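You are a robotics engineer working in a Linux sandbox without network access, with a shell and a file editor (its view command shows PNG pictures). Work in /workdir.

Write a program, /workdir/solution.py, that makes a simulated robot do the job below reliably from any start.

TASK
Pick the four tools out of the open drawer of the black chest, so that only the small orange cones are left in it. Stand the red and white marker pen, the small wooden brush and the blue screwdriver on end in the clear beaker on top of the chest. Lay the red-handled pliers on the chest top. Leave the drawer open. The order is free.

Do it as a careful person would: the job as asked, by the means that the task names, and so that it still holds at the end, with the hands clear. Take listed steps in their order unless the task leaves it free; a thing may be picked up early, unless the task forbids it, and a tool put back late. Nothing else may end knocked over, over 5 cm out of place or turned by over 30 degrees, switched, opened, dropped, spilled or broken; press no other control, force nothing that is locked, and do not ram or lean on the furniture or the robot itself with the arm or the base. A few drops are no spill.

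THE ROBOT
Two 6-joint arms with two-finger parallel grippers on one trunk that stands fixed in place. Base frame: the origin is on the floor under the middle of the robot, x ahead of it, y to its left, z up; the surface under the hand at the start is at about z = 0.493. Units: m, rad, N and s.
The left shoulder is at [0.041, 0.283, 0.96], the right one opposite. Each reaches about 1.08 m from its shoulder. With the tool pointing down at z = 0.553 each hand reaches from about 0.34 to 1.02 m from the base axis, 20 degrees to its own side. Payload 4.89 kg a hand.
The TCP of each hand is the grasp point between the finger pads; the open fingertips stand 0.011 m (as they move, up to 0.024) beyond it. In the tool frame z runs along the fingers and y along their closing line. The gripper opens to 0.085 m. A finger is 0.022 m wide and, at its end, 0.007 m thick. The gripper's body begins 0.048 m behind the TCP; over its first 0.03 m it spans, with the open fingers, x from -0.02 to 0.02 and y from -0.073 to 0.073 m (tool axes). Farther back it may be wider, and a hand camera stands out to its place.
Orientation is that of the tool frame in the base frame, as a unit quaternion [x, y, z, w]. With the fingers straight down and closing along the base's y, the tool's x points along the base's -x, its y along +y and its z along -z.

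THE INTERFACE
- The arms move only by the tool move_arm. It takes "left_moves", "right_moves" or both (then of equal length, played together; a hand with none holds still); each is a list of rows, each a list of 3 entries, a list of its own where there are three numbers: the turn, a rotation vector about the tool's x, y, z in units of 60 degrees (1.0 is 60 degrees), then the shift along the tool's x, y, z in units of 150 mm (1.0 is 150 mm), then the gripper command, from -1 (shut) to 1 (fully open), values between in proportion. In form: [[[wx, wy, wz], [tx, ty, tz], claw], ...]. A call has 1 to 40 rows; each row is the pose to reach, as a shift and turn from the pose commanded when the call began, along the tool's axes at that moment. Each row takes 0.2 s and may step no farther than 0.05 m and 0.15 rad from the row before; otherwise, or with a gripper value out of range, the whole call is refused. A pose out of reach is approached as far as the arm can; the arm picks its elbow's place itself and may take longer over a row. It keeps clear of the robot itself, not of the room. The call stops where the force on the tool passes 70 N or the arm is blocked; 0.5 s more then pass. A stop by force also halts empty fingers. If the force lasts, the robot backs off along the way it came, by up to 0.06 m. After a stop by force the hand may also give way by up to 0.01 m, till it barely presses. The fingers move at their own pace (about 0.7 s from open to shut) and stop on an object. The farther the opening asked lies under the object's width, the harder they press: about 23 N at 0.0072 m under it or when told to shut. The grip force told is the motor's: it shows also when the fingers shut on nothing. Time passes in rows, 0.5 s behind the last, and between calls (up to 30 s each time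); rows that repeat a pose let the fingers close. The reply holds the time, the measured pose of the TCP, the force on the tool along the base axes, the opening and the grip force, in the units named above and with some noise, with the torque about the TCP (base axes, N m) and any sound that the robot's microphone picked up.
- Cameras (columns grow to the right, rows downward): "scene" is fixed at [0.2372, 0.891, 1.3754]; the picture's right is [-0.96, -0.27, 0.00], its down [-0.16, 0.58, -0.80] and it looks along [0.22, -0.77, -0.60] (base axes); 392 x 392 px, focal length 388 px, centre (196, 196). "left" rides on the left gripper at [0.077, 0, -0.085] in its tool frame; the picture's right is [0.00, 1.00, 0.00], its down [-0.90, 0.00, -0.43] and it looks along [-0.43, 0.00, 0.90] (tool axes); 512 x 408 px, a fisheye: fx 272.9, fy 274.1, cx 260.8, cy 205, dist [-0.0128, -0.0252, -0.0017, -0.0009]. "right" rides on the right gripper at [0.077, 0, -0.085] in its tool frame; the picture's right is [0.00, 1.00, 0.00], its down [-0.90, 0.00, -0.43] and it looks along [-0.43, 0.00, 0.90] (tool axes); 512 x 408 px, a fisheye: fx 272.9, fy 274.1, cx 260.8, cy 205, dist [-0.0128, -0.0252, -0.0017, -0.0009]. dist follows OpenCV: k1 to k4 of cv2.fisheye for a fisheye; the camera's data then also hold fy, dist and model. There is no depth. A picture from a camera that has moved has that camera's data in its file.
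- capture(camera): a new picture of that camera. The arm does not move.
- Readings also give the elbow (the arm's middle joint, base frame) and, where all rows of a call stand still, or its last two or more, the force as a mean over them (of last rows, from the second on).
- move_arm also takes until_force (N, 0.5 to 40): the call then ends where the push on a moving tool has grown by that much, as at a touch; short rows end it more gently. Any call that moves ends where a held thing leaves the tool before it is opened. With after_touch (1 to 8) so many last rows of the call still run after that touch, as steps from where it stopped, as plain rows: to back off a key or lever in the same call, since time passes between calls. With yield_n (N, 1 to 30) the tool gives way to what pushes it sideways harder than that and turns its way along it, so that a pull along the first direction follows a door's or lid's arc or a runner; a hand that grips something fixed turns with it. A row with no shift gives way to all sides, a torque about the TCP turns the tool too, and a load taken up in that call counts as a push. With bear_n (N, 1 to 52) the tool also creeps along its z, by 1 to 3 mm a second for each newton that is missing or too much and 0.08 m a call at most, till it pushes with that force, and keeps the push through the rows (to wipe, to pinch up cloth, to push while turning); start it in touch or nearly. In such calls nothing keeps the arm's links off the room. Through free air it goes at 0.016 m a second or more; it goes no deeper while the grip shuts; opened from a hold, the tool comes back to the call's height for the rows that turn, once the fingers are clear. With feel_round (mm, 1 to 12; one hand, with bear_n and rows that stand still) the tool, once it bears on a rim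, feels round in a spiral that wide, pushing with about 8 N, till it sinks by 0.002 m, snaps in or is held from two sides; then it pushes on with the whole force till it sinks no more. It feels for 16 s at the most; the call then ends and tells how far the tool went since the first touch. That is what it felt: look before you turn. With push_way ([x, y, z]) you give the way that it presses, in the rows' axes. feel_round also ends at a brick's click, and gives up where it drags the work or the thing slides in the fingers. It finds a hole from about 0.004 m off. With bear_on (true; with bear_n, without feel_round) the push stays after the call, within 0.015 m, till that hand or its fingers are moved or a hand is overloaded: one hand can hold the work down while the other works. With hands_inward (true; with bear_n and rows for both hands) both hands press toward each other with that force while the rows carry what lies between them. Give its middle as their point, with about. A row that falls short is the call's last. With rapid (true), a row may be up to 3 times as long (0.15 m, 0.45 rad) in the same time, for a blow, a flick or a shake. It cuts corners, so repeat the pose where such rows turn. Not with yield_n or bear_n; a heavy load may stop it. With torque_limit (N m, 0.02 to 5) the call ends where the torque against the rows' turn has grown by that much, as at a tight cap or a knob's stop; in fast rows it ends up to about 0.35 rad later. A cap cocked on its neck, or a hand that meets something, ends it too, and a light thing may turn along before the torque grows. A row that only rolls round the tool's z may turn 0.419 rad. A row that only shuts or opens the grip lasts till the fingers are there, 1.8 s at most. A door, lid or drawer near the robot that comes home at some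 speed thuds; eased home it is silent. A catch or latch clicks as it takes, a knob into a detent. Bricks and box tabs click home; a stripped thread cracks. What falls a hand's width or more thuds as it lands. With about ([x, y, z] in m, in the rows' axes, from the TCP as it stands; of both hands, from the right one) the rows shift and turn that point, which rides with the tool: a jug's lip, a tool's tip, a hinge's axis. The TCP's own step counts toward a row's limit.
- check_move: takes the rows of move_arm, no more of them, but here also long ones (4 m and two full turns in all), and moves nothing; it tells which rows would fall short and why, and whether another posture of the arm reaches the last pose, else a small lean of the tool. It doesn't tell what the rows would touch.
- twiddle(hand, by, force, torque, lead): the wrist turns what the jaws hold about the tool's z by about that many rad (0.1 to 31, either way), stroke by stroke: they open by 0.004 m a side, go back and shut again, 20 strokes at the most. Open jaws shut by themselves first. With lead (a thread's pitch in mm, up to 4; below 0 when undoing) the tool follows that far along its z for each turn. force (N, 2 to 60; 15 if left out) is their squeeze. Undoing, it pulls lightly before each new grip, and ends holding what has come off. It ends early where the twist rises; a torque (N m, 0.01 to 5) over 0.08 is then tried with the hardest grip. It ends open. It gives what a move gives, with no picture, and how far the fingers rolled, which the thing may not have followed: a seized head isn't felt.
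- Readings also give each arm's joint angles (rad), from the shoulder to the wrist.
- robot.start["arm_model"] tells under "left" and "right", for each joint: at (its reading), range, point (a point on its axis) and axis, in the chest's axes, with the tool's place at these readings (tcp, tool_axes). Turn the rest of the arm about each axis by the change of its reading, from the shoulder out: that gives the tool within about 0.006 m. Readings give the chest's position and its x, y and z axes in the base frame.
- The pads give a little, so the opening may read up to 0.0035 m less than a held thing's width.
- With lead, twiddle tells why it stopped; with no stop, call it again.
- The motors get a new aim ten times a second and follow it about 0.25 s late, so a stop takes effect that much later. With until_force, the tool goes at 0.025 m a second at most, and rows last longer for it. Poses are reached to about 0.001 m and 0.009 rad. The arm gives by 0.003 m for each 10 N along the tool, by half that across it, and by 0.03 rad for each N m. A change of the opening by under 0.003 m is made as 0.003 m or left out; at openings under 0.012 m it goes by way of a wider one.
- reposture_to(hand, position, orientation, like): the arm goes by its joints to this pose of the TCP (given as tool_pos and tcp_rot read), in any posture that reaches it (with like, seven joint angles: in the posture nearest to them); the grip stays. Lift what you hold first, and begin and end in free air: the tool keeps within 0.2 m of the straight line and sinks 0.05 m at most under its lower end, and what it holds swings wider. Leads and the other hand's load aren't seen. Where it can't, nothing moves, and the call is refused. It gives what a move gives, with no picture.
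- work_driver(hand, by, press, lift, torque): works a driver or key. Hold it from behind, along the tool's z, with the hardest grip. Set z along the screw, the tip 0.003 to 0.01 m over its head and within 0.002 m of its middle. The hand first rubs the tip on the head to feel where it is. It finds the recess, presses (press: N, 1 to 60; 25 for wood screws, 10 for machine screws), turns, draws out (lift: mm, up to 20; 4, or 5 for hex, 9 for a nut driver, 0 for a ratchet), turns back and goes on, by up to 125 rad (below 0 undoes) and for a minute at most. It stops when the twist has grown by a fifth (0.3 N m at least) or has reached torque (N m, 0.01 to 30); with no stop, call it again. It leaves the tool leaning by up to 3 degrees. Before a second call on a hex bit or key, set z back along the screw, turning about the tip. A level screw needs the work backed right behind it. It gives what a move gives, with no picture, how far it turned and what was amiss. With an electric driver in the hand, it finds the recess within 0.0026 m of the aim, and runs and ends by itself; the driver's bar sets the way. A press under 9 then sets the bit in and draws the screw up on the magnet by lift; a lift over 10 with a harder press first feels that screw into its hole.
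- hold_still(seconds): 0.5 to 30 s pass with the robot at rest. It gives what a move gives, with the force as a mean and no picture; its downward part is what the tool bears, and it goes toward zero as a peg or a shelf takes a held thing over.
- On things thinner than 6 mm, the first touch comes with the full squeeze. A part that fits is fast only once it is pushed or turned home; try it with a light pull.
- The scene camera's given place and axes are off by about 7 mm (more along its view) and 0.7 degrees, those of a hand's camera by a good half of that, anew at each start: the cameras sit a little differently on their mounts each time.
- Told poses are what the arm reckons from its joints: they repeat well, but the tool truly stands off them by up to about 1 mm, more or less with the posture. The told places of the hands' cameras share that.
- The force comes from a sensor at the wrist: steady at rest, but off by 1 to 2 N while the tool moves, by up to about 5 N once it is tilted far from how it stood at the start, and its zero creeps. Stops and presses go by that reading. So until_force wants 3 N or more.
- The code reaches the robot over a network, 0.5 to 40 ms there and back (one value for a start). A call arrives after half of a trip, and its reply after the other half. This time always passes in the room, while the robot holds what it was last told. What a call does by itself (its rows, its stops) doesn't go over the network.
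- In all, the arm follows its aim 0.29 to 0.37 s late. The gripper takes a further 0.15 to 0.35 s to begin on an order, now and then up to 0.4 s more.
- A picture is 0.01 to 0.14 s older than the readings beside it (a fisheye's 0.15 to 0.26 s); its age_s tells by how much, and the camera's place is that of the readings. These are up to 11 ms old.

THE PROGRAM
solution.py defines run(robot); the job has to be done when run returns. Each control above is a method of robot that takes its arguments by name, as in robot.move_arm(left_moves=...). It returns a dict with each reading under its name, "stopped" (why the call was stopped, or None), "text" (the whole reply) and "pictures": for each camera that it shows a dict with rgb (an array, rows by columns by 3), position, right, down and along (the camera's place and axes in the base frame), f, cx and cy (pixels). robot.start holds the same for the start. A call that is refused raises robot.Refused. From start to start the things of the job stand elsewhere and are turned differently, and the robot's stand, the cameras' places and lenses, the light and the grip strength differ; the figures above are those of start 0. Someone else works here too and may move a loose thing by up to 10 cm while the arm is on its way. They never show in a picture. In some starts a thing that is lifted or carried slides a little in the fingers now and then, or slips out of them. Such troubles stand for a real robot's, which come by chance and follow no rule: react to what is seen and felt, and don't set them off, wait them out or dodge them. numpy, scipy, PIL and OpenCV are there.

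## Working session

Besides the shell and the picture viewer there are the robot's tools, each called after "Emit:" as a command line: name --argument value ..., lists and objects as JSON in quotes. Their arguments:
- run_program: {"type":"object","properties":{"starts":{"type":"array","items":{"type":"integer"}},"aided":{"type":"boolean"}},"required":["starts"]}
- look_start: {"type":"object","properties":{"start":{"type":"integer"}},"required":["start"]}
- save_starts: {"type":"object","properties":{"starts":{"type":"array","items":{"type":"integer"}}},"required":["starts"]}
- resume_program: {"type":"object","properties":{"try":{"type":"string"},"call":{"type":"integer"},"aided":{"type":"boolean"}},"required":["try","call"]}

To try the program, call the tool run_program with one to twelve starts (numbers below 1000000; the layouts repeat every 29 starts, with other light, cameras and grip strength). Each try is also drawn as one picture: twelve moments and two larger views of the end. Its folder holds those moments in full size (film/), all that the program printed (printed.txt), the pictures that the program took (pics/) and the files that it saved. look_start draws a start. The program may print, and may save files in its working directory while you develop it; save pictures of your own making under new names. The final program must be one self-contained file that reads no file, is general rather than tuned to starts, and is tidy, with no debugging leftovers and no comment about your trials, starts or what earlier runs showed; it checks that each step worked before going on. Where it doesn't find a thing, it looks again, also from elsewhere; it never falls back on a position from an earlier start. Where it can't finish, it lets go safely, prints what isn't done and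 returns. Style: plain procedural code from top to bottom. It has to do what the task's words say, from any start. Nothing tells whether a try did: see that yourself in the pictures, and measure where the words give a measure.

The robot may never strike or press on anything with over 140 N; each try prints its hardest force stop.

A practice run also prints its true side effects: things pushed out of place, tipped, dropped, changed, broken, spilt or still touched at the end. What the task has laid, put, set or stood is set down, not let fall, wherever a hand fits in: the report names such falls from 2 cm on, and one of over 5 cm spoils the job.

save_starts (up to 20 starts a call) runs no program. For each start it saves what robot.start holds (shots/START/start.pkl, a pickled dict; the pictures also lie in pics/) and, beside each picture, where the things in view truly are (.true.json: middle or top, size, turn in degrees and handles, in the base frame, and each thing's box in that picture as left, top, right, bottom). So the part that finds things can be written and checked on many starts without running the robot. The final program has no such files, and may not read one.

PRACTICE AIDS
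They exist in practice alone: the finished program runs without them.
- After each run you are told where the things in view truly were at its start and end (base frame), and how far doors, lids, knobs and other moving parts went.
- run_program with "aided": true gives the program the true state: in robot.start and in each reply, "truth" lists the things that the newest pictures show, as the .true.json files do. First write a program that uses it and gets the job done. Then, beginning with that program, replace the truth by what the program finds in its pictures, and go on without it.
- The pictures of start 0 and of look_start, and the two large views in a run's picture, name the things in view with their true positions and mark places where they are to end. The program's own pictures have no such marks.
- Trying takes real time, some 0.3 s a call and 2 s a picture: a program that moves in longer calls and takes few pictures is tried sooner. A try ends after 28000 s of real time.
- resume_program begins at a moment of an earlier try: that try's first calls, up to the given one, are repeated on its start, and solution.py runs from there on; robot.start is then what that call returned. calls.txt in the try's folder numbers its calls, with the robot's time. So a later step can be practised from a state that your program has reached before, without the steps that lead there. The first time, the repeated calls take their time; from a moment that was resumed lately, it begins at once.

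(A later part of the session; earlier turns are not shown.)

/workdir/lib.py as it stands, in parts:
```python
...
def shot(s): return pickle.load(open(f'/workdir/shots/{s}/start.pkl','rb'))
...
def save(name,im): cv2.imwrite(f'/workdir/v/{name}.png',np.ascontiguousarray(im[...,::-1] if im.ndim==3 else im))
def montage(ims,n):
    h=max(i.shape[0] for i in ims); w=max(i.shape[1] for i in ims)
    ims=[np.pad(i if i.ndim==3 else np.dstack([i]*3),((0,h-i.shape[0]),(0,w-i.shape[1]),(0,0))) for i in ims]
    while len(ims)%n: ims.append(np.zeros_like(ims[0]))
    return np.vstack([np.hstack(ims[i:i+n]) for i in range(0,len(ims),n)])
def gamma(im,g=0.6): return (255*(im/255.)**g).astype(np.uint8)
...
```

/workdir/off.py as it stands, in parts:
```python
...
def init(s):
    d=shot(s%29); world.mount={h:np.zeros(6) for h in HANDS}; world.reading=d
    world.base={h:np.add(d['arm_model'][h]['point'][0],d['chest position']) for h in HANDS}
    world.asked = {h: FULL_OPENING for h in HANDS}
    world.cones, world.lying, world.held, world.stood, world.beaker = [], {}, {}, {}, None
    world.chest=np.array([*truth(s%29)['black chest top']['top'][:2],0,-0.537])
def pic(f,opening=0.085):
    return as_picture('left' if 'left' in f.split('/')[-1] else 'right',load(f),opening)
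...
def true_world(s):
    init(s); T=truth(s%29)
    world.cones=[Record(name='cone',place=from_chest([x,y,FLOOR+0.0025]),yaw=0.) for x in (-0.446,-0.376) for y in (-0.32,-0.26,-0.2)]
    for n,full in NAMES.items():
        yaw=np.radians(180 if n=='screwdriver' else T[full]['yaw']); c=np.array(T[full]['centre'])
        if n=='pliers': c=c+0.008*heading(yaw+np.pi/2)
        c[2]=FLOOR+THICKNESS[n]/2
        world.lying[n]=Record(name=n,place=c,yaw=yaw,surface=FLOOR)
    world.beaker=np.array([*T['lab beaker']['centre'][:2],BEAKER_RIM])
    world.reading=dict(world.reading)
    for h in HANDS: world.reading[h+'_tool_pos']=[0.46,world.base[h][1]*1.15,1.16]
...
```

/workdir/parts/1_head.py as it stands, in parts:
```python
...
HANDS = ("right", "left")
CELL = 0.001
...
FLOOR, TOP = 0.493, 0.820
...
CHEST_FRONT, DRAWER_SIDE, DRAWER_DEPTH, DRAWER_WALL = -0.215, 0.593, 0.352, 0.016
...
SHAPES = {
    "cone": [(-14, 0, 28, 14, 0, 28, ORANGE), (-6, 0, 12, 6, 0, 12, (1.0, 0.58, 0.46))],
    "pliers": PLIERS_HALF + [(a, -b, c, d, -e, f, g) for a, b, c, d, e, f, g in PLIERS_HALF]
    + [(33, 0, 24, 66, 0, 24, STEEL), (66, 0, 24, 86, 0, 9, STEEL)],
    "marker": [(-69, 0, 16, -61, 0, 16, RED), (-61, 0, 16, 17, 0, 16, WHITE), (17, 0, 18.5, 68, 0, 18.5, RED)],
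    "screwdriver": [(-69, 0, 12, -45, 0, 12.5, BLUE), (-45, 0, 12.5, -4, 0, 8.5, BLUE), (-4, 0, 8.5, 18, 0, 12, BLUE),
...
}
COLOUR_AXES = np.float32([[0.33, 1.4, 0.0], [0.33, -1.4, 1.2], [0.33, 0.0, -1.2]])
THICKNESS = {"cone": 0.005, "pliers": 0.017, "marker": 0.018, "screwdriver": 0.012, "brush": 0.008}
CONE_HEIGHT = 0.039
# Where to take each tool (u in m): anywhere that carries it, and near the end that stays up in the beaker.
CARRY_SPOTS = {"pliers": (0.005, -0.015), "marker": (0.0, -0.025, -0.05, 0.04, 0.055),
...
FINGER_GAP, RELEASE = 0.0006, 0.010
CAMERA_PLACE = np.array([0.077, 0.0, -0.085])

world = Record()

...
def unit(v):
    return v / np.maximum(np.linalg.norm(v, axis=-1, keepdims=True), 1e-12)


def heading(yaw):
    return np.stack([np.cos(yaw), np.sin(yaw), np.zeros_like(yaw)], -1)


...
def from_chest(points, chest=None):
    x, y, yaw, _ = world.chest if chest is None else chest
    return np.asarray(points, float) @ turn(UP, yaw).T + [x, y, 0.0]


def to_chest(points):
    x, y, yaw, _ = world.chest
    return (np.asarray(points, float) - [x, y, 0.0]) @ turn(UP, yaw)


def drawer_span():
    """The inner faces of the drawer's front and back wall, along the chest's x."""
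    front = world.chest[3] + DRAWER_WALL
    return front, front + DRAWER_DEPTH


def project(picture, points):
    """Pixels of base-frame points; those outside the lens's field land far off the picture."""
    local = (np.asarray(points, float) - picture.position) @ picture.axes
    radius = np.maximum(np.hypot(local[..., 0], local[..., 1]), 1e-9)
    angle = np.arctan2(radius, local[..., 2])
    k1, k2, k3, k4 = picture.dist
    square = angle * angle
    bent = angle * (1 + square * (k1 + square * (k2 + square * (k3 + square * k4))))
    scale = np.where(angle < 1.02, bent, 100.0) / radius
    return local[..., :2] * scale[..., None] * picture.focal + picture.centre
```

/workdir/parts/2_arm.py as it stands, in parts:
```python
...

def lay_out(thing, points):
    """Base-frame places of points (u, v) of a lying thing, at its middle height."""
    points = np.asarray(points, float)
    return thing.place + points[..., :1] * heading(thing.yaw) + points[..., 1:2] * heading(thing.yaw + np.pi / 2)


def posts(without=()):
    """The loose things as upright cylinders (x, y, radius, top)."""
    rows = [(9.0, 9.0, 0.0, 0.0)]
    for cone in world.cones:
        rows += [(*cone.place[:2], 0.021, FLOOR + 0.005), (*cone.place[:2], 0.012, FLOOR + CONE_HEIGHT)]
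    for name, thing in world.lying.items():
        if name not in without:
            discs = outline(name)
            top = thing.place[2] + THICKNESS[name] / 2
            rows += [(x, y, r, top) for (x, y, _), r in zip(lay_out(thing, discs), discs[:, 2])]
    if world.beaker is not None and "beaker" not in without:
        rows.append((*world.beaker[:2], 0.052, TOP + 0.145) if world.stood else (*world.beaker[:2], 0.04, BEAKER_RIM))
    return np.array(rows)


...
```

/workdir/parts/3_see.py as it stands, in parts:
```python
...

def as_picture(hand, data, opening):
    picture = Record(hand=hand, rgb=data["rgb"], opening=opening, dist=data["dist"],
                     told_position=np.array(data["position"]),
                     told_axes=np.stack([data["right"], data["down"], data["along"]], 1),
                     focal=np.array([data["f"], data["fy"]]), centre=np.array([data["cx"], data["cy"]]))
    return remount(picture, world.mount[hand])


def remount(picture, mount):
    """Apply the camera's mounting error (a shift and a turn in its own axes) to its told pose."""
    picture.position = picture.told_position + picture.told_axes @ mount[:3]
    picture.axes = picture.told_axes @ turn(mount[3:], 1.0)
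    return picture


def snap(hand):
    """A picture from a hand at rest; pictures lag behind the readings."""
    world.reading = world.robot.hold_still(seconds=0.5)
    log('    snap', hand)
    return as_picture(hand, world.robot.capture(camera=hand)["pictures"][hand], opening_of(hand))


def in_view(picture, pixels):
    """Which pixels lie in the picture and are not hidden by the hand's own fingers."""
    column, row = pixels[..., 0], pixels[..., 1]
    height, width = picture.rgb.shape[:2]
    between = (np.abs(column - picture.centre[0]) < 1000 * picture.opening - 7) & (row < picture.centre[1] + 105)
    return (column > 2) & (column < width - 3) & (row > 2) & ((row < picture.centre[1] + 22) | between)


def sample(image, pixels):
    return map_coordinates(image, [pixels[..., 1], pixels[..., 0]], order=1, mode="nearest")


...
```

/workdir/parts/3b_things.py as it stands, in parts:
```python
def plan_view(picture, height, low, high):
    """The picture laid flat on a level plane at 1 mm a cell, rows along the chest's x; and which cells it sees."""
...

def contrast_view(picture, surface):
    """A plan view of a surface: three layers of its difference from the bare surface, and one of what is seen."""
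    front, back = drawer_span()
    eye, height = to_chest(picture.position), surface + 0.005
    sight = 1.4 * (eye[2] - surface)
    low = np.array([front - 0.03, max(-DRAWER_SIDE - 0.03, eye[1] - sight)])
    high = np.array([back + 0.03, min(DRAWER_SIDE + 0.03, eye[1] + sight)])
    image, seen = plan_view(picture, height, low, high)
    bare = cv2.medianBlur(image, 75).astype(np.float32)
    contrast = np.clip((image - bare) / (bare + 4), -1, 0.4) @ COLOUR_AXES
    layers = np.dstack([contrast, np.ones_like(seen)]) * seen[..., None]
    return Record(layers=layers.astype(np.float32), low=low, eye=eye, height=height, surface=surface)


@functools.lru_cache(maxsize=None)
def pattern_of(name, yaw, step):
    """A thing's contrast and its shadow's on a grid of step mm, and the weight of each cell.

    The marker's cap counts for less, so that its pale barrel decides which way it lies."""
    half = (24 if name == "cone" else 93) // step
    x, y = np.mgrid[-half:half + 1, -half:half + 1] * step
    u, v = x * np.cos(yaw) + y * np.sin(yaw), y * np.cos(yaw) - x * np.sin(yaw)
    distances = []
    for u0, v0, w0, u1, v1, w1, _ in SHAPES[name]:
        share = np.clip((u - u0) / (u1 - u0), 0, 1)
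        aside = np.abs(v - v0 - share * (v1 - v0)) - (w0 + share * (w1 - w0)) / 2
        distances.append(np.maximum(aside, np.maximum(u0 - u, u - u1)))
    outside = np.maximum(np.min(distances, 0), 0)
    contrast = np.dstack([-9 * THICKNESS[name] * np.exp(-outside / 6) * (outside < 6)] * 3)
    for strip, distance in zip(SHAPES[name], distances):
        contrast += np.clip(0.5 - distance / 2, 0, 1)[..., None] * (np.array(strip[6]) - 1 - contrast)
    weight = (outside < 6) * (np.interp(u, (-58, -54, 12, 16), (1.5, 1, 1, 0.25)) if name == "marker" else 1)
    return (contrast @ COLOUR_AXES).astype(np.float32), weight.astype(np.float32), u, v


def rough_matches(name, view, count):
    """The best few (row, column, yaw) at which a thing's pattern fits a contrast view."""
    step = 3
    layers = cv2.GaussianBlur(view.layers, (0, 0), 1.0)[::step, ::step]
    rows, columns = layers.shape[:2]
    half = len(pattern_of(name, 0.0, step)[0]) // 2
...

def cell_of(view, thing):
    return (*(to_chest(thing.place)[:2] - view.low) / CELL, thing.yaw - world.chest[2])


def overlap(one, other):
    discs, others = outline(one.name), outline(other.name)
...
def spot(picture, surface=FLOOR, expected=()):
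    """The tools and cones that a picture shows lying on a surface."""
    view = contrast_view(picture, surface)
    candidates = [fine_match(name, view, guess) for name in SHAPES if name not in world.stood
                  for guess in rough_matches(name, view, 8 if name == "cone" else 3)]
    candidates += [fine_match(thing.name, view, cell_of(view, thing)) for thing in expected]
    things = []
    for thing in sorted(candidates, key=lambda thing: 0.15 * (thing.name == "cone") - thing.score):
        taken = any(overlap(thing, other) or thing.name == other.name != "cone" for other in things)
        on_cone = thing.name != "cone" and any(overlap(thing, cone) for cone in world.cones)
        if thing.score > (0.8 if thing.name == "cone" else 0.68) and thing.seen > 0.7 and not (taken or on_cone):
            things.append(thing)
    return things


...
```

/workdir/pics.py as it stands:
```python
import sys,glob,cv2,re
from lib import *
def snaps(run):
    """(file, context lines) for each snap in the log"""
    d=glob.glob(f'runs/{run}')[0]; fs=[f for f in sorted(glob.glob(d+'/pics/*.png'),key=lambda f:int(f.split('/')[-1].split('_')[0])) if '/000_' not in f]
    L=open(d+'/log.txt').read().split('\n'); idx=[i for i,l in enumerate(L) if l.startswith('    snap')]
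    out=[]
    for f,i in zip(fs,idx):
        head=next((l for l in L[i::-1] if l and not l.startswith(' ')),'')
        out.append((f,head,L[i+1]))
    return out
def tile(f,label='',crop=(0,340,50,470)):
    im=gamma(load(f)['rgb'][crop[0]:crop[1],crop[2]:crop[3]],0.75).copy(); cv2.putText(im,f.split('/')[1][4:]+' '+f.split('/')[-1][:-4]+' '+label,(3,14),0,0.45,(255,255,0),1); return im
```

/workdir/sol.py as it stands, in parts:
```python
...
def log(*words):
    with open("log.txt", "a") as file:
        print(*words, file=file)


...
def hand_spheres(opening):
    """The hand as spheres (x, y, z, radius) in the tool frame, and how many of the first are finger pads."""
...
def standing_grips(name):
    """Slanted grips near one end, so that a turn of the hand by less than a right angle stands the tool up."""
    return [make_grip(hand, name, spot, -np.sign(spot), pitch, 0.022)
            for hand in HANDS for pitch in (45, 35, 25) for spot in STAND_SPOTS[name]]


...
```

```bash
cd /workdir && python3 - <<'E'
from pics import *
ims=[]
for r in ['009_start34','009_start37','007_start0']:
    S=snaps(r)
    idx=[i for i,s in enumerate(S) if s[1].startswith('pick pliers')]
    for i in [1,idx[-1]]: ims.append(tile(S[i][0],'',(0,408,0,512)))
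    j=[i for i,s in enumerate(S) if 'rim' in s[2]]
    if r!='007_start0':
        for i in [j[1],j[1]+2]: ims.append(tile(S[i][0],'',(0,408,0,512)))
save('m',cv2.resize(montage(ims[:8],4),None,fx=0.8,fy=0.8,interpolation=cv2.INTER_AREA))
E
```

```text
Traceback (most recent call last):
  File "<stdin>", line 4, in <module>
  File "/workdir/pics.py", line 6, in snaps
    L=open(d+'/log.txt').read().split('\n'); idx=[i for i,l in enumerate(L) if l.startswith('    snap')]
      ~~~~^^^^^^^^^^^^^^
FileNotFoundError: [Errno 2] No such file or directory: 'runs/007_start0/log.txt'
```

View /workdir/v/m.png

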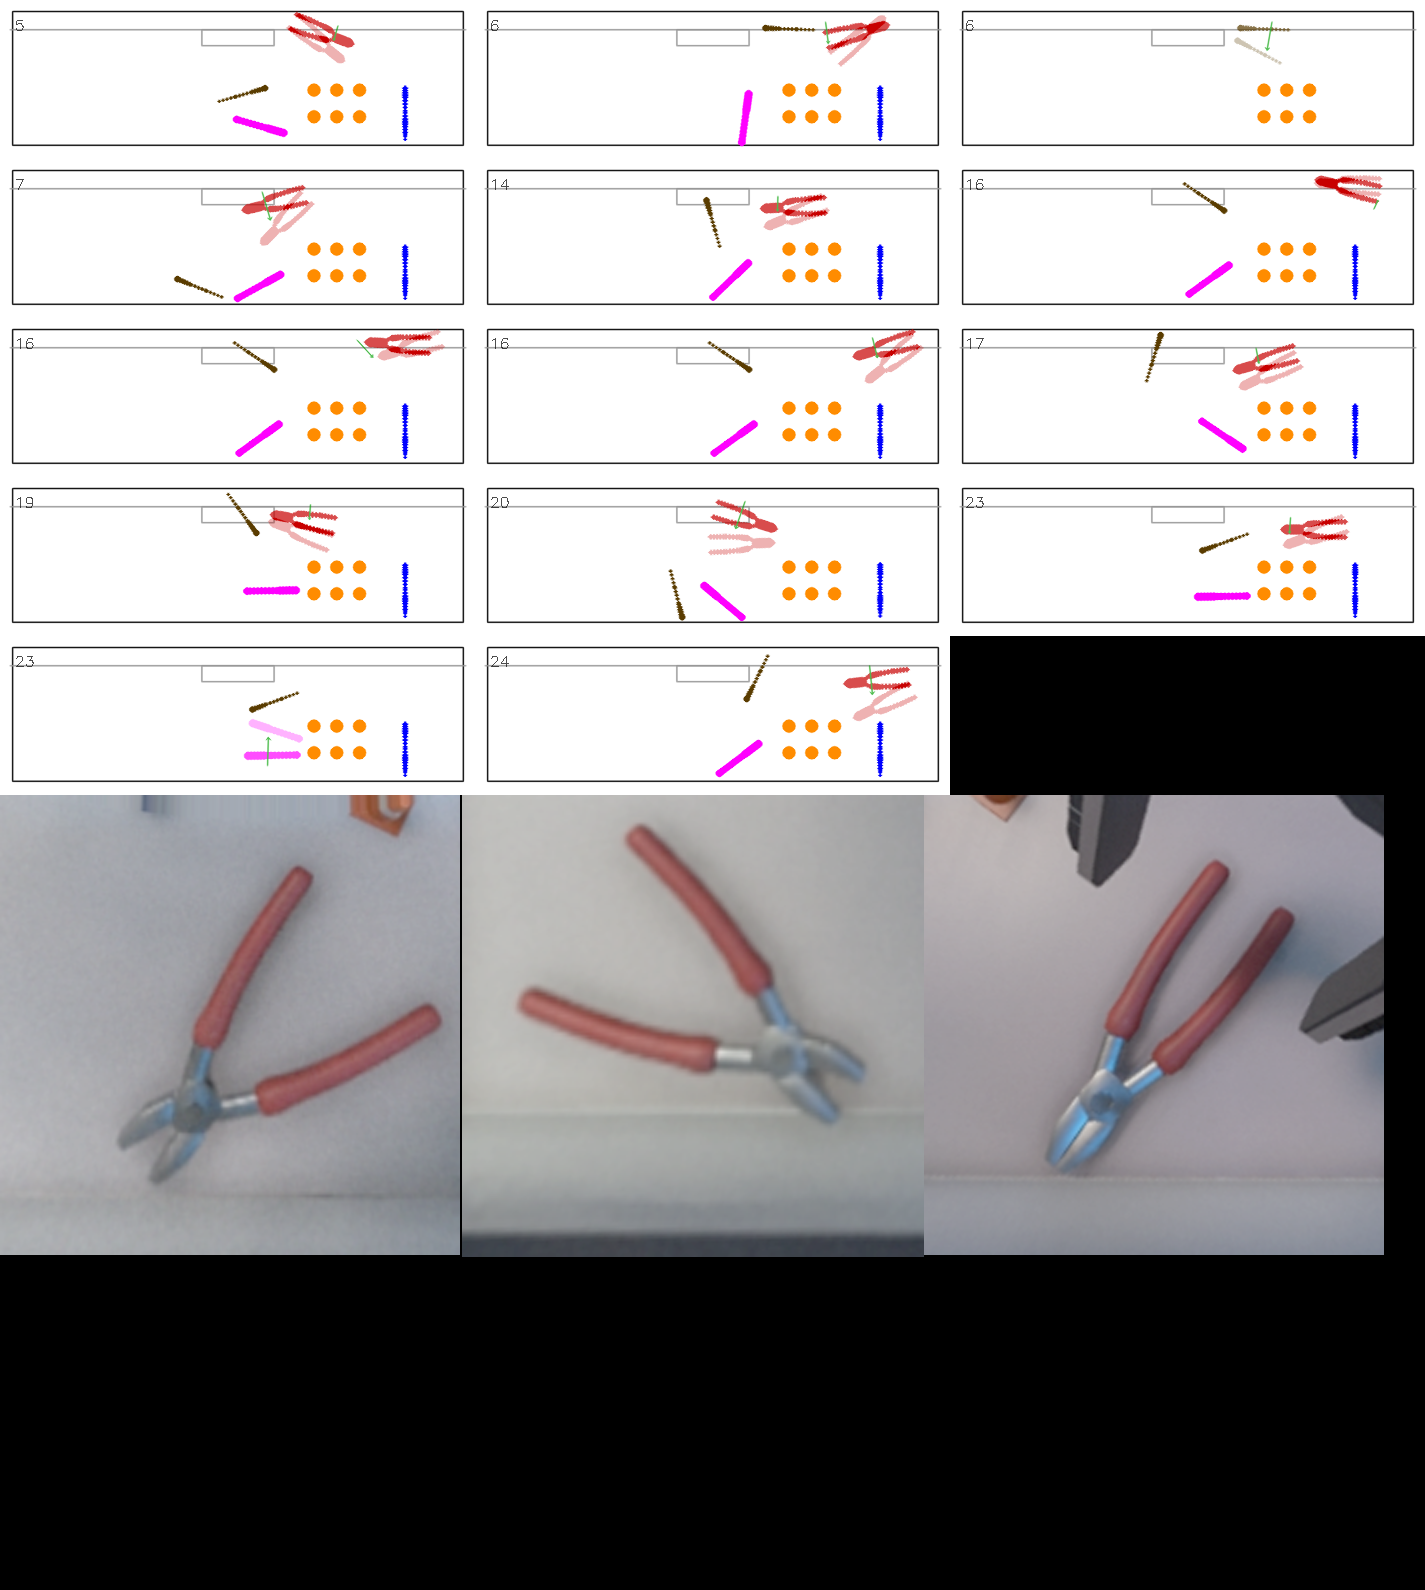

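```bash
cd /workdir && python3 - <<'E'
from pics import *
ims=[]
for r in ['009_start34','009_start37']:
    S=snaps(r)
    idx=[i for i,s in enumerate(S) if s[1].startswith('pick pliers')]
    for i in [1,idx[-1]]: ims.append(tile(S[i][0],'',(0,408,0,512)))
    j=[i for i,s in enumerate(S) if 'rim' in s[2]]
    for i in [j[1],j[1]+2]: ims.append(tile(S[i][0],'',(0,408,0,512)))
save('m',cv2.resize(montage(ims[:8],4),None,fx=0.8,fy=0.8,interpolation=cv2.INTER_AREA))
E
```

```text
(no output)
```

View /workdir/v/m.png

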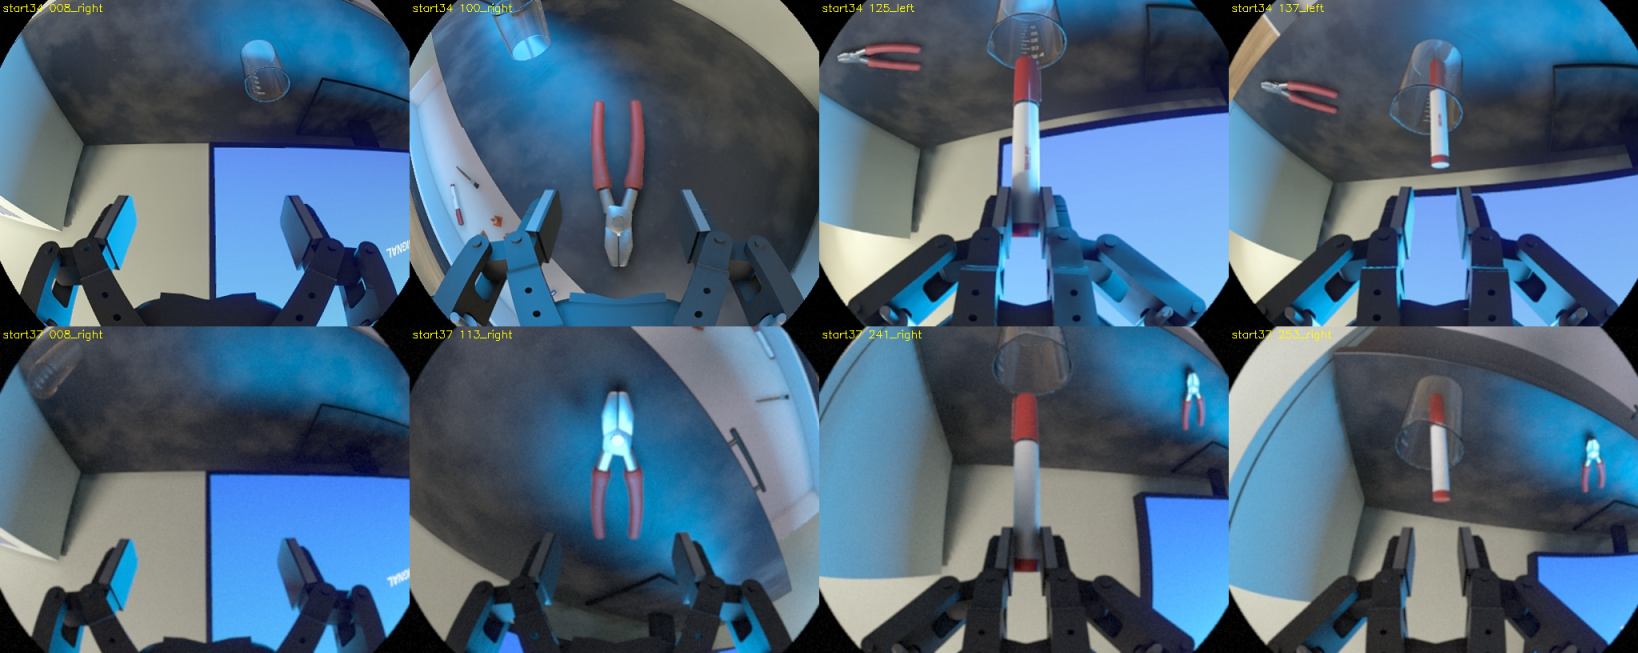

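```bash
cd /workdir && python3 - <<'E'
from off import *
for s in range(0,29,4):
    d=shot(s); p=d['pictures']['right']; R=Rotation.from_quat(d['right_tcp_rot']).as_matrix()
    print(s,((p['position']-np.array(d['right_tool_pos']))@R).round(4),(np.array(p['along'])@R).round(3),(np.array(p['right'])@R).round(3),round(p['f'],1),p['cx'],p['cy'])
print(d.keys())
E
cat t4.py; head -c 900 runs/009_start37/pics/241_right.json; sed -n 238,243p runs/009_start37/calls.txt | cut -c1-200
```

```text
0 [ 0.0772 -0.0003 -0.0848] [-0.431  0.     0.903] [-0.  1. -0.] 272.9 260.8 205.0
4 [ 0.0764 -0.0001 -0.0847] [-0.429 -0.001  0.903] [-0.     1.     0.001] 272.9 260.8 205.0
8 [ 0.0773  0.0002 -0.0849] [-0.431  0.     0.902] [-0.001  1.    -0.001] 272.9 260.8 205.0
12 [ 0.0766 -0.0001 -0.0846] [-0.43   0.001  0.903] [ 0.002  1.    -0.   ] 272.9 260.8 205.0
16 [ 0.0764 -0.0003 -0.0848] [-0.429 -0.002  0.903] [-0.     1.     0.002] 272.9 260.8 205.0
20 [ 0.0766 -0.     -0.0845] [-0.429  0.001  0.903] [ 0.     1.    -0.001] 272.9 260.8 205.0
24 [ 0.0769  0.0003 -0.0845] [-0.431  0.001  0.902] [ 0.001  1.    -0.001] 272.9 260.8 205.0
28 [ 0.0765  0.0001 -0.0848] [-0.43  -0.     0.903] [-0.  1.  0.] 272.9 260.8 205.0
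dict_keys(['stopped', 'text', 'time', 'left_tool_pos', 'left_tcp_rot', 'left_ft_force', 'left_moment', 'left_gripper_width', 'left_finger_force', 'left_joint angles', 'left_elbow', 'right_tool_pos', 'right_tcp_rot', 'right_ft_force', 'right_moment', 'right_gripper_width', 'right_finger_force', 'right_joint angles', 'right_elbow', 'chest position', 'chest axes', 'pictures', 'arm_model'])
from off import *
import pickle
M=pickle.load(open('mounts.pkl','rb'))
for s in [0,3,6,8,16,24]:
    init(s); world.mount=M[s]; fs=[f for f in sorted(glob.glob(f'runs/005_start{s}/pics/*.png')) if '000_' not in f]
    P=[pic(f) for f in fs]
    for i in (3,8,5,7):
        t0=time.time(); th=spot(P[i])
        print(s,i,' '.join(f'{t.name[:4]}:{t.score:.2f}/{t.margin:.2f}/{t.seen:.1f}{err(s,t)}' for t in th if t.name!='cone'),'cones',[int(t.score*100) for t in th if t.name=='cone'],round(time.time()-t0,1))
{"position": [0.7687, -0.3209, 1.0759], "right": [-0.1337, 0.991, -0.0041], "down": [0.3295, 0.0484, 0.9429], "along": [0.9346, 0.1247, -0.333], "f": 272.9, "cx": 260.8, "cy": 205.0, "fy": 274.1, "dist": [-0.0128, -0.0252, -0.0017, -0.0009], "model": "fisheye", "age_s": 0.221}238 723.1 s hold_still
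239 723.1 s capture
240 733.9 s move_arm
241 742.2 s move_arm
242 743.9 s move_arm
243 744.9 s hold_still
```

```bash
cd /workdir && cp -r parts parts_bak1 && python3 - <<'E'
import re
def sub(f,a,b,n=1):
    s=open(f).read(); assert s.count(a)>=1,(f,a); open(f,'w').write(s.replace(a,b) if n==0 else s.replace(a,b,n))
H='parts/1_head.py'
sub(H,'CAMERA_PLACE = np.array([0.077, 0.0, -0.085])\n','''CAMERA_PLACE = np.array([0.077, 0.0, -0.085])
CAMERA_AXES = np.array([[0.0, -0.903, -0.430], [1.0, 0.0, 0.0], [0.0, -0.430, 0.903]])
''')
sub(H,'CONE_HEIGHT = 0.039\n','''CONE_HEIGHT, PLIERS_PIVOT = 0.039, 0.049
LEAST_SCORE = {"cone": 0.8, "pliers": 0.7, "marker": 0.68, "screwdriver": 0.75, "brush": 0.76}
''')
S='parts/3_see.py'
sub(S,'''def as_picture(hand, data, opening):
    picture = Record(hand=hand, rgb=data["rgb"], opening=opening, dist=data["dist"],
                     told_position=np.array(data["position"]),
                     told_axes=np.stack([data["right"], data["down"], data["along"]], 1),
                     focal=np.array([data["f"], data["fy"]]), centre=np.array([data["cx"], data["cy"]]))
    return remount(picture, world.mount[hand])
''','''def as_picture(hand, data, opening):
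    """A hand's picture with its camera, and a mask of the pixels that the hand and its load leave clear."""
    picture = Record(hand=hand, rgb=data["rgb"], dist=data["dist"], told_position=np.array(data["position"]),
                     told_axes=np.stack([data["right"], data["down"], data["along"]], 1),
                     focal=np.array([data["f"], data["fy"]]), centre=np.array([data["cx"], data["cy"]]))
    remount(picture, world.mount[hand])
    spheres, _ = hand_spheres(round(opening, 3))
    fingers = uncovered(picture, spheres[spheres[:, 2] > -0.07], 4 if world.mount[hand].any() else 12)
    load = uncovered(picture, world.held[hand].spheres if hand in world.held else np.zeros((0, 4)), 6)
    picture.clear = np.pad((np.minimum.accumulate(fingers) & load)[3:-3, 3:-3], 3)
    return picture


def uncovered(picture, spheres, margin):
    """Which pixels lie more than a margin away from these spheres of the tool frame."""
    points = picture.told_position + (spheres[:, :3] - CAMERA_PLACE) @ CAMERA_AXES @ picture.told_axes.T
    radii = margin + 1.1 * picture.focal[0] * spheres[:, 3] / np.linalg.norm(points - picture.position, axis=1)
    mask = np.ones(picture.rgb.shape[:2], np.uint8)
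    for (column, row), radius in zip(project(picture, points), radii):
        cv2.circle(mask, (int(column), int(row)), int(radius), 0, -1)
    return mask
''')
s=open(S).read()
a=s.index('def in_view'); b=s.index('def sample')
s=s[:a]+'''def in_view(picture, pixels):
    cells = np.clip(pixels, 0, np.array(picture.clear.shape[::-1]) - 1).astype(int)
    return picture.clear[cells[..., 1], cells[..., 0]] > 0


'''+s[b:]
open(S,'w').write(s)
E
python3 - <<'E'
from off import *
import re,pickle
def mounts(run):
    L=open(f'runs/{run}/log.txt').read()
    return {h:np.array(re.search(h+r' mount \[(.*?)\]',L).group(1).split(),float) for h in HANDS}
ims=[]
for run,s,f,op,g in [('009_start34',34,'100_right',0.065,None),('009_start34',34,'125_left',0.0167,'marker'),('009_start37',37,'241_right',0.0167,'marker'),('009_start37',37,'008_right',0.085,None)]:
    init(s); world.mount=mounts(run); h=f.split('_')[1]
    if g: world.held={h:standing_grips(g)[0]}
    p=pic(f'runs/{run}/pics/{f}.png',op); im=gamma(p.rgb).copy()
    cv2.drawContours(im,cv2.findContours(p.clear,cv2.RETR_LIST,cv2.CHAIN_APPROX_NONE)[0],-1,(255,255,0),1); ims.append(im)
save('m',cv2.resize(montage(ims,4),None,fx=0.75,fy=0.75,interpolation=cv2.INTER_AREA))
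E
```

```text
(no output)
```

View /workdir/v/m.png

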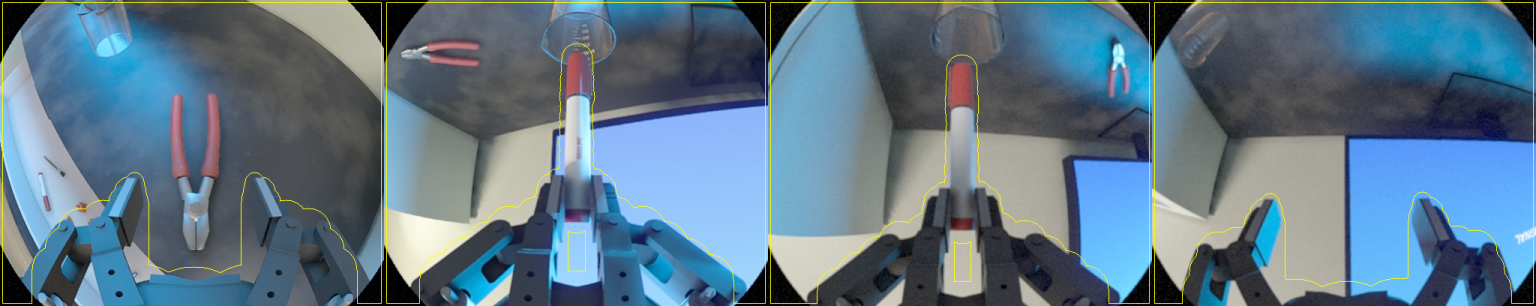

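```bash
cd /workdir && cat > ed.py <<'E'
def sub(f,a,b,n=1):
    f='/workdir/parts/'+f; s=open(f).read(); assert s.count(a)>=1,(f,a); open(f,'w').write(s.replace(a,b) if n==0 else s.replace(a,b,n))
def between(f,a,b,new):
    f='/workdir/parts/'+f; s=open(f).read(); i=s.index(a); j=s.index(b,i) if b else len(s); open(f,'w').write(s[:i]+new+s[j:])
E
python3 - <<'E'
from ed import *
between('2_arm.py','def lay_out','def posts','''def splay(u, v, spread):
    """How far a point of the pliers' handles moves outward when they stand open by this slope."""
    return np.sign(v) * spread * np.maximum(PLIERS_PIVOT - u, 0)


def lay_out(thing, points):
    """Base-frame places of points (u, v) of a lying thing, at its middle height."""
    u, v = np.asarray(points, float)[..., :1], np.asarray(points, float)[..., 1:2]
    return thing.place + u * heading(thing.yaw) + (v + splay(u, v, thing.spread)) * heading(thing.yaw + np.pi / 2)


''')
between('3b_things.py','def contrast_view','def cell_of','''def contrast_view(picture, surface):
    """A plan view of a surface: three layers of its difference from the bare surface, and one of what is seen."""
    eye, height = to_chest(picture.position), surface + 0.005
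    sight = 1.4 * (eye[2] - surface)
    low, high = extent(surface)
    low, high = np.maximum(low - 0.03, (-9, eye[1] - sight)), np.minimum(high + 0.03, (9, eye[1] + sight))
    image, seen = plan_view(picture, height, low, high)
    bare = cv2.medianBlur(image, 75).astype(np.float32)
    contrast = np.clip((image - bare) / (bare + 4), -1, 0.4) @ COLOUR_AXES
    layers = np.dstack([contrast, np.ones_like(seen)]) * seen[..., None]
    return Record(layers=layers.astype(np.float32), low=low, eye=eye, height=height, surface=surface)


@functools.lru_cache(maxsize=None)
def pattern_of(name, yaw, spread, step):
    """A thing's contrast and its shadow's on a grid of step mm, and the weight of each cell.

    The marker's cap counts for less, so that its pale barrel decides which way it lies."""
    half = (24 if name == "cone" else 96) // step
    x, y = np.mgrid[-half:half + 1, -half:half + 1] * step
    u, v = x * np.cos(yaw) + y * np.sin(yaw), y * np.cos(yaw) - x * np.sin(yaw)
    distances = []
    for u0, v0, w0, u1, v1, w1, _ in SHAPES[name]:
        share = np.clip((u - u0) / (u1 - u0), 0, 1)
        middle = v0 + share * (v1 - v0) + splay(u * CELL, v0, spread) / CELL
        aside = np.abs(v - middle) - (w0 + share * (w1 - w0)) / 2
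        distances.append(np.maximum(aside, np.maximum(u0 - u, u - u1)))
    outside = np.maximum(np.min(distances, 0), 0)
    contrast = np.dstack([-9 * THICKNESS[name] * np.exp(-outside / 6) * (outside < 6)] * 3)
    for strip, distance in zip(SHAPES[name], distances):
        contrast += np.clip(0.5 - distance / 2, 0, 1)[..., None] * (np.array(strip[6]) - 1 - contrast)
    weight = (outside < 6) * (np.interp(u, (-58, -54, 12, 16), (1.5, 1, 1, 0.25)) if name == "marker" else 1)
    return (contrast @ COLOUR_AXES).astype(np.float32), weight.astype(np.float32), u, v


def rough_matches(name, view, count):
    """The best few (row, column, yaw, spread) at which a thing's pattern fits a contrast view."""
    step = 3
    layers = cv2.GaussianBlur(view.layers, (0, 0), 1.0)[::step, ::step]
    rows, columns = layers.shape[:2]
    half = len(pattern_of(name, 0.0, 0.0, step)[0]) // 2
    size = [fft.next_fast_len(n + 2 * half, True) for n in (rows, columns)]
    spectra = fft.rfft2([*layers.transpose(2, 0, 1), (layers[..., :3] ** 2).sum(2)], size)
    yaws = np.radians(np.arange(0, 90, 22.5) if name == "cone" else np.arange(0, 360, 6))
    variants = list(itertools.product(yaws, (0.0, 0.1, 0.2) if name == "pliers" else (0.0,)))
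    scores = []
    for variant in variants:
        pattern, weight, _, _ = pattern_of(name, *variant, step)
        own = (pattern ** 2).sum(2) * weight
        kernels = np.float32([*pattern.transpose(2, 0, 1) * weight, 0.6 * own, weight])[:, ::-1, ::-1]
        products = spectra * fft.rfft2(kernels, size)
        sums = fft.irfft2([products[:3].sum(0), products[3:].sum(0)], size)[:, half:half + rows, half:half + columns]
        scores.append(2 * sums[0] / (sums[1] + 0.4 * own.sum()))
    best, which = np.max(scores, 0), np.argmax(scores, 0)
    matches = []
    while len(matches) < count and best.max() > 0.35:
        row, column = np.unravel_index(best.argmax(), best.shape)
        matches.append((row * step, column * step, *variants[which[row, column]]))
        cv2.circle(best, (int(column), int(row)), 30 // step, 0, -1)
    return matches


def fine_match(name, view, guess):
    """Fit a thing's pattern closely, either way round; the score is 1 for a perfect likeness."""
    pattern, weight, u, v = pattern_of(name, 0.0, 0.0, 1)
    u, v, pattern, weight = u[weight > 0][None], v[weight > 0][None], pattern[weight > 0], weight[weight > 0]
    own = (pattern ** 2).sum(1) * weight

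    def likeness(pose):
        row, column, yaw, spread = pose / scale
        aside = v + splay(u * CELL, v, spread * (name == "pliers")) / CELL
        there = cv2.remap(view.layers, np.float32(column + u * np.sin(yaw) + aside * np.cos(yaw)),
                          np.float32(row + u * np.cos(yaw) - aside * np.sin(yaw)), cv2.INTER_LINEAR)[0]
        contrast, seen = there[:, :3], there[:, 3]
        score = 2 * weight @ (contrast * pattern).sum(1) / (weight @ (contrast ** 2).sum(1) + own @ seen + 1e-3)
        return score * (0.7 + 0.3 * seen.mean()) - 0.01 * abs(spread), seen.mean()

    scale = np.array([1, 1, 50, 80])
    firsts = [guess * scale]
    if name in ("screwdriver", "marker"):
        shift = 2 * (-8 if name == "screwdriver" else 42) * heading(guess[2])
        firsts.append((guess + np.array([shift[0], shift[1], np.pi, 0.0])) * scale)
    fits = [minimize(lambda pose: -likeness(pose)[0], first, method="Nelder-Mead",
                     options=dict(initial_simplex=np.vstack([first, first + 2 * np.eye(4)]), xatol=0.05))
            for first in firsts]
    best = min(fits, key=lambda fit: fit.fun).x
    row, column, yaw, spread = best / scale
    ray = np.array([view.low[0] + row * CELL, view.low[1] + column * CELL, view.height]) - view.eye
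    place = from_chest(view.eye + ray * (view.surface + THICKNESS[name] / 2 - view.eye[2]) / ray[2])
    score, share = likeness(best)
    return Record(name=name, place=place, yaw=yaw + world.chest[2], spread=max(spread, 0.0) * (name == "pliers"),
                  surface=view.surface, score=score, seen=share, steepness=-unit(ray)[2])


''')
sub('3b_things.py','thing.yaw - world.chest[2])\n\n\ndef overlap','thing.yaw - world.chest[2], thing.spread)\n\n\ndef overlap')
sub('3b_things.py','thing.score > (0.8 if thing.name == "cone" else 0.68)','thing.score > LEAST_SCORE[thing.name]')
sub('1_head.py','''def project(''','''def extent(surface):
    """The low and high corner of the drawer's floor or of the chest top, in the chest's frame."""
    front, back = drawer_span()
    return np.array([(front, -DRAWER_SIDE), (back, DRAWER_SIDE)] if surface == FLOOR else [(-0.22, -0.64), (0.2, 0.64)])


def project(''')
E
sed -i "s/Record(name='cone',place=from_chest(\[x,y,FLOOR+0.0025\]),yaw=0.)/Record(name='cone',place=from_chest([x,y,FLOOR+0.0025]),yaw=0.,spread=0.)/; s/yaw=yaw,surface=FLOOR)/yaw=yaw,surface=FLOOR,spread=0.)/" off.py
cat >> off.py <<'E'
import re
def from_run(run):
    L=open(f'runs/{run}/log.txt').read(); init(int(run.split('start')[1]))
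    world.mount={h:np.array(re.search(h+r' mount \[(.*?)\]',L).group(1).split(),float) for h in HANDS}
    world.done=[]
def ts(t): return f'{t.name[:4]}:{t.score:.2f}/{t.seen:.2f}/{t.spread:.2f}@{t.place[:2].round(4)},{np.degrees(t.yaw)%360:.0f}'
E
sed -i 's/^    world.cones, world.lying, world.held, world.stood, world.beaker = \[\], {}, {}, {}, None/    world.cones, world.lying, world.held, world.stood, world.beaker, world.done = [], {}, {}, {}, None, []/' off.py
python3 - <<'E'
from off import *
from pics import snaps
for run in ['009_start35','009_start45']:
    from_run(run); S=snaps(run)
    for f,h,n in [s for s in S if 'see' in s[2]][-14:-8]:
        t0=time.time(); th=spot(pic(f)); print(f[-20:],*[ts(t) for t in th if t.name!='cone'],sum(t.name=='cone' for t in th),round(time.time()-t0,1))
E
sed -i 's#/{t.margin:.2f}##' t4.py; python3 t4.py
```

```text
35/pics/116_left.png 0 4.4
35/pics/119_left.png 0 2.1
35/pics/123_left.png scre:0.92/1.00/0.00@[ 0.6129 -0.1821],180 brus:0.92/1.00/0.00@[0.8363 0.055 ],88 plie:0.91/1.00/0.22@[ 0.8028 -0.1317],313 mark:0.86/1.00/0.00@[0.6031 0.1705],352 6 5.4
35/pics/126_left.png brus:0.94/1.00/0.00@[0.835  0.0585],88 plie:0.83/1.00/0.21@[ 0.8017 -0.1262],311 mark:0.70/1.00/0.00@[0.6035 0.171 ],352 0 3.2
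5/pics/131_right.png scre:0.94/1.00/0.00@[ 0.6124 -0.1844],180 brus:0.88/0.84/0.00@[0.8356 0.0573],86 plie:0.83/0.83/0.22@[ 0.8026 -0.1335],314 6 2.0
5/pics/134_right.png brus:0.92/1.00/0.00@[0.837  0.0566],88 plie:0.89/1.00/0.23@[ 0.804  -0.1329],314 0 2.2
45/pics/111_left.png 0 1.2
45/pics/114_left.png 0 1.2
45/pics/118_left.png brus:0.95/1.00/0.00@[0.8119 0.2614],236 scre:0.92/1.00/0.00@[ 0.6125 -0.1322],180 plie:0.89/1.00/0.22@[ 0.8263 -0.112 ],56 mark:0.82/1.00/0.00@[0.5945 0.2534],306 6 2.7
45/pics/121_left.png brus:0.94/1.00/0.00@[0.8102 0.2631],236 plie:0.71/0.73/0.23@[ 0.8223 -0.106 ],57 0 3.0
45/pics/125_left.png scre:0.93/1.00/0.00@[ 0.6125 -0.1338],180 plie:0.89/1.00/0.22@[ 0.8275 -0.1131],56 6 2.2
45/pics/128_left.png plie:0.90/1.00/0.22@[ 0.8284 -0.1128],56 0 2.5
0 3 scre:0.91/1.0(5.4,-1.5,-0.6) brus:0.90/1.0(2.5,-3.6,0.1) plie:0.89/1.0(-0.0,6.4,0.5) mark:0.77/1.0(-3.1,1.7,-0.4) cones [91, 90, 89, 87, 86, 84] 3.4
0 8 brus:0.94/1.0(1.1,-0.5,0.5) plie:0.81/1.0(0.0,9.8,-0.2) mark:0.74/1.0(1.2,1.7,0.3) cones [] 3.2
0 5 scre:0.90/1.0(5.2,-1.6,-0.7) brus:0.86/1.0(1.8,-3.9,0.3) mark:0.81/1.0(-4.1,2.0,-0.2) plie:0.80/1.0(-69.5,4.2,-177.3) cones [91, 90, 88, 88, 85] 2.6
0 7 scre:0.82/1.0(4.0,-2.8,-3.1) plie:0.79/0.8(-0.1,4.2,-1.4) mark:0.75/0.8(88.8,-5.7,170.7) cones [93, 89, 89, 88, 83] 2.1
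3 3 brus:0.94/1.0(1.7,-0.6,-0.3) scre:0.90/1.0(4.9,-0.1,-0.7) mark:0.88/1.0(0.9,0.9,-0.6) plie:0.84/1.0(-0.0,8.8,-0.7) cones [89, 89, 88, 88, 85, 83] 2.8
3 8 brus:0.93/1.0(-1.1,1.3,-0.4) plie:0.72/1.0(1.2,6.8,-2.3) cones [] 3.4
3 5 scre:0.92/1.0(4.9,0.5,-0.6) brus:0.91/1.0(1.8,-0.8,-0.5) mark:0.85/1.0(-0.2,0.1,-0.7) plie:0.83/1.0(-0.6,9.5,-0.3) cones [91, 90, 89, 88, 86] 2.5
3 7 brus:0.83/0.8(3.1,-0.7,-0.5) scre:0.83/0.9(2.2,-0.8,-3.2) plie:0.74/1.0(-1.3,10.0,-0.1) mark:0.73/0.9(-1.7,-1.1,-0.1) cones [92, 89, 88, 85, 83] 2.2
6 3 brus:0.95/1.0(1.3,-0.7,-0.2) plie:0.92/1.0(-0.1,8.2,0.6) scre:0.90/1.0(2.4,-0.7,-0.2) mark:0.84/1.0(-1.4,1.2,-0.3) cones [91, 91, 89, 88, 86, 83] 2.8
6 8 brus:0.94/1.0(0.7,0.7,-0.2) plie:0.89/1.0(0.6,6.6,0.0) mark:0.70/1.0(-1.8,-0.7,-0.3) cones [] 3.3
6 5 scre:0.92/1.0(2.5,0.0,-0.1) mark:0.80/1.0(-1.7,2.2,-0.7) cones [92, 91, 90, 89, 86, 80] 2.3
6 7 scre:0.81/0.9(0.4,-0.9,-3.0) mark:0.77/0.8(1.8,4.2,-2.0) plie:0.76/0.7(-69.7,7.0,179.6) cones [92, 89, 88, 86, 83] 2.1
8 3 plie:0.92/1.0(-1.3,7.7,-0.4) scre:0.91/1.0(4.1,-1.4,-0.5) brus:0.90/1.0(0.3,-0.2,-0.5) mark:0.76/1.0(-3.4,0.8,0.0) cones [91, 90, 88, 88, 86, 84] 2.8
8 8 brus:0.88/1.0(0.5,-0.0,-0.6) plie:0.88/1.0(1.9,8.3,0.2) mark:0.78/1.0(2.3,-0.5,-0.4) cones [] 3.3
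8 5 scre:0.91/1.0(4.2,-1.2,-0.2) plie:0.91/1.0(-1.6,7.8,-0.2) brus:0.86/1.0(-0.4,0.7,-0.5) mark:0.75/1.0(-4.3,1.1,0.2) cones [92, 91, 89, 87, 86] 2.5
8 7 scre:0.83/1.0(3.1,-3.2,-3.0) mark:0.68/0.9(-62.9,252.1,-17.1) cones [93, 88, 88, 87, 83] 2.2
16 3 brus:0.96/1.0(-0.7,-0.1,-0.2) plie:0.92/1.0(-1.7,7.9,-0.3) scre:0.91/1.0(3.4,-0.4,-0.4) mark:0.80/1.0(-4.5,0.6,-0.3) cones [92, 92, 91, 90, 89, 86] 2.8
16 8 brus:0.95/1.0(1.4,-0.9,-0.1) plie:0.84/0.8(-2.5,11.6,-0.2) cones [] 3.2
16 5 scre:0.90/1.0(3.4,-0.1,-0.0) brus:0.88/0.9(0.1,-0.1,0.1) mark:0.78/1.0(-5.8,1.4,-0.4) cones [92, 92, 90, 90, 88, 81] 2.3
16 7 brus:0.93/1.0(-1.6,0.5,-0.0) scre:0.81/1.0(2.2,-0.7,-3.0) cones [93, 91, 88, 86, 84, 80] 2.1
24 3 brus:0.92/1.0(-2.1,0.8,-0.5) plie:0.90/1.0(-3.2,8.6,-1.1) scre:0.90/1.0(4.4,-1.4,-0.7) mark:0.83/1.0(-1.7,2.7,-0.6) cones [92, 90, 89, 89, 86, 85] 2.8
24 8 brus:0.92/1.0(2.4,0.8,0.0) plie:0.81/0.8(-2.6,11.0,-1.0) mark:0.69/1.0(-0.9,-2.7,-0.0) cones [] 3.3
24 5 scre:0.91/1.0(4.4,-1.4,-0.7) brus:0.83/0.8(-2.0,1.5,-0.9) mark:0.79/1.0(-3.2,3.5,-0.6) cones [92, 90, 89, 89, 87, 80] 2.4
24 7 scre:0.84/1.0(3.3,-2.4,-3.2) mark:0.80/0.7(-0.7,3.2,-0.8) cones [93, 90, 89, 88, 86] 2.3
```

```bash
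cd /workdir && python3 - <<'E'
from ed import *
sub('3b_things.py','''    if name in ("screwdriver", "marker"):
        shift = 2 * (-8 if name == "screwdriver" else 42) * heading(guess[2])
''','''    if name in COLOURED_MIDDLE:
        shift = 2 * COLOURED_MIDDLE[name] * heading(guess[2])
''')
sub('1_head.py','COLOUR_AXES =','COLOURED_MIDDLE = {"pliers": -34, "marker": 42, "screwdriver": -8}\nCOLOUR_AXES =')
E
python3 t4.py | awk '$2==5||$2==7' | cut -c1-170
```

```text
0 5 scre:0.90/1.0(5.2,-1.6,-0.7) brus:0.86/1.0(1.8,-3.9,0.3) mark:0.81/1.0(-4.1,2.0,-0.2) cones [91, 90, 88, 88, 85] 5.4
0 7 scre:0.82/1.0(4.0,-2.8,-3.1) plie:0.79/0.8(-0.0,4.4,-1.1) mark:0.75/0.8(88.8,-5.7,170.7) cones [93, 89, 89, 88, 83] 4.1
3 5 scre:0.92/1.0(4.9,0.5,-0.6) brus:0.91/1.0(1.8,-0.8,-0.5) mark:0.85/1.0(-0.2,0.1,-0.7) plie:0.83/1.0(-0.6,9.5,-0.3) cones [91, 90, 89, 88, 86] 2.6
3 7 brus:0.83/0.8(3.1,-0.7,-0.5) scre:0.83/0.9(2.2,-0.8,-3.2) plie:0.74/1.0(-1.3,10.0,-0.1) mark:0.73/0.9(-1.7,-1.1,-0.1) cones [92, 89, 88, 85, 83] 2.4
6 5 scre:0.92/1.0(2.5,0.0,-0.1) mark:0.80/1.0(-1.7,2.2,-0.7) cones [92, 91, 90, 89, 86, 80] 2.5
6 7 scre:0.81/0.9(0.4,-0.9,-3.0) mark:0.77/0.8(1.8,4.2,-2.0) plie:0.76/0.7(-69.7,7.0,179.6) cones [92, 89, 88, 86, 83] 2.4
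8 5 scre:0.91/1.0(4.2,-1.2,-0.2) plie:0.91/1.0(-1.6,7.8,-0.2) brus:0.86/1.0(-0.4,0.7,-0.5) mark:0.75/1.0(-4.3,1.1,0.2) cones [92, 91, 89, 87, 86] 2.9
8 7 scre:0.83/1.0(3.1,-3.2,-3.0) mark:0.68/0.9(-62.9,252.1,-17.1) cones [93, 88, 88, 87, 83] 2.5
16 5 scre:0.90/1.0(3.4,-0.1,-0.0) brus:0.88/0.9(0.1,-0.1,0.1) mark:0.78/1.0(-5.8,1.4,-0.4) cones [92, 92, 90, 90, 88, 81] 2.5
16 7 brus:0.93/1.0(-1.6,0.5,-0.0) scre:0.81/1.0(2.2,-0.7,-3.0) cones [93, 91, 88, 86, 84, 80] 2.3
24 5 scre:0.91/1.0(4.4,-1.4,-0.7) brus:0.83/0.8(-2.0,1.5,-0.9) mark:0.79/1.0(-3.2,3.5,-0.6) cones [92, 90, 89, 89, 87, 80] 2.6
24 7 scre:0.84/1.0(3.3,-2.4,-3.2) mark:0.80/0.7(-0.7,3.2,-0.8) cones [93, 90, 89, 88, 86] 2.5
```

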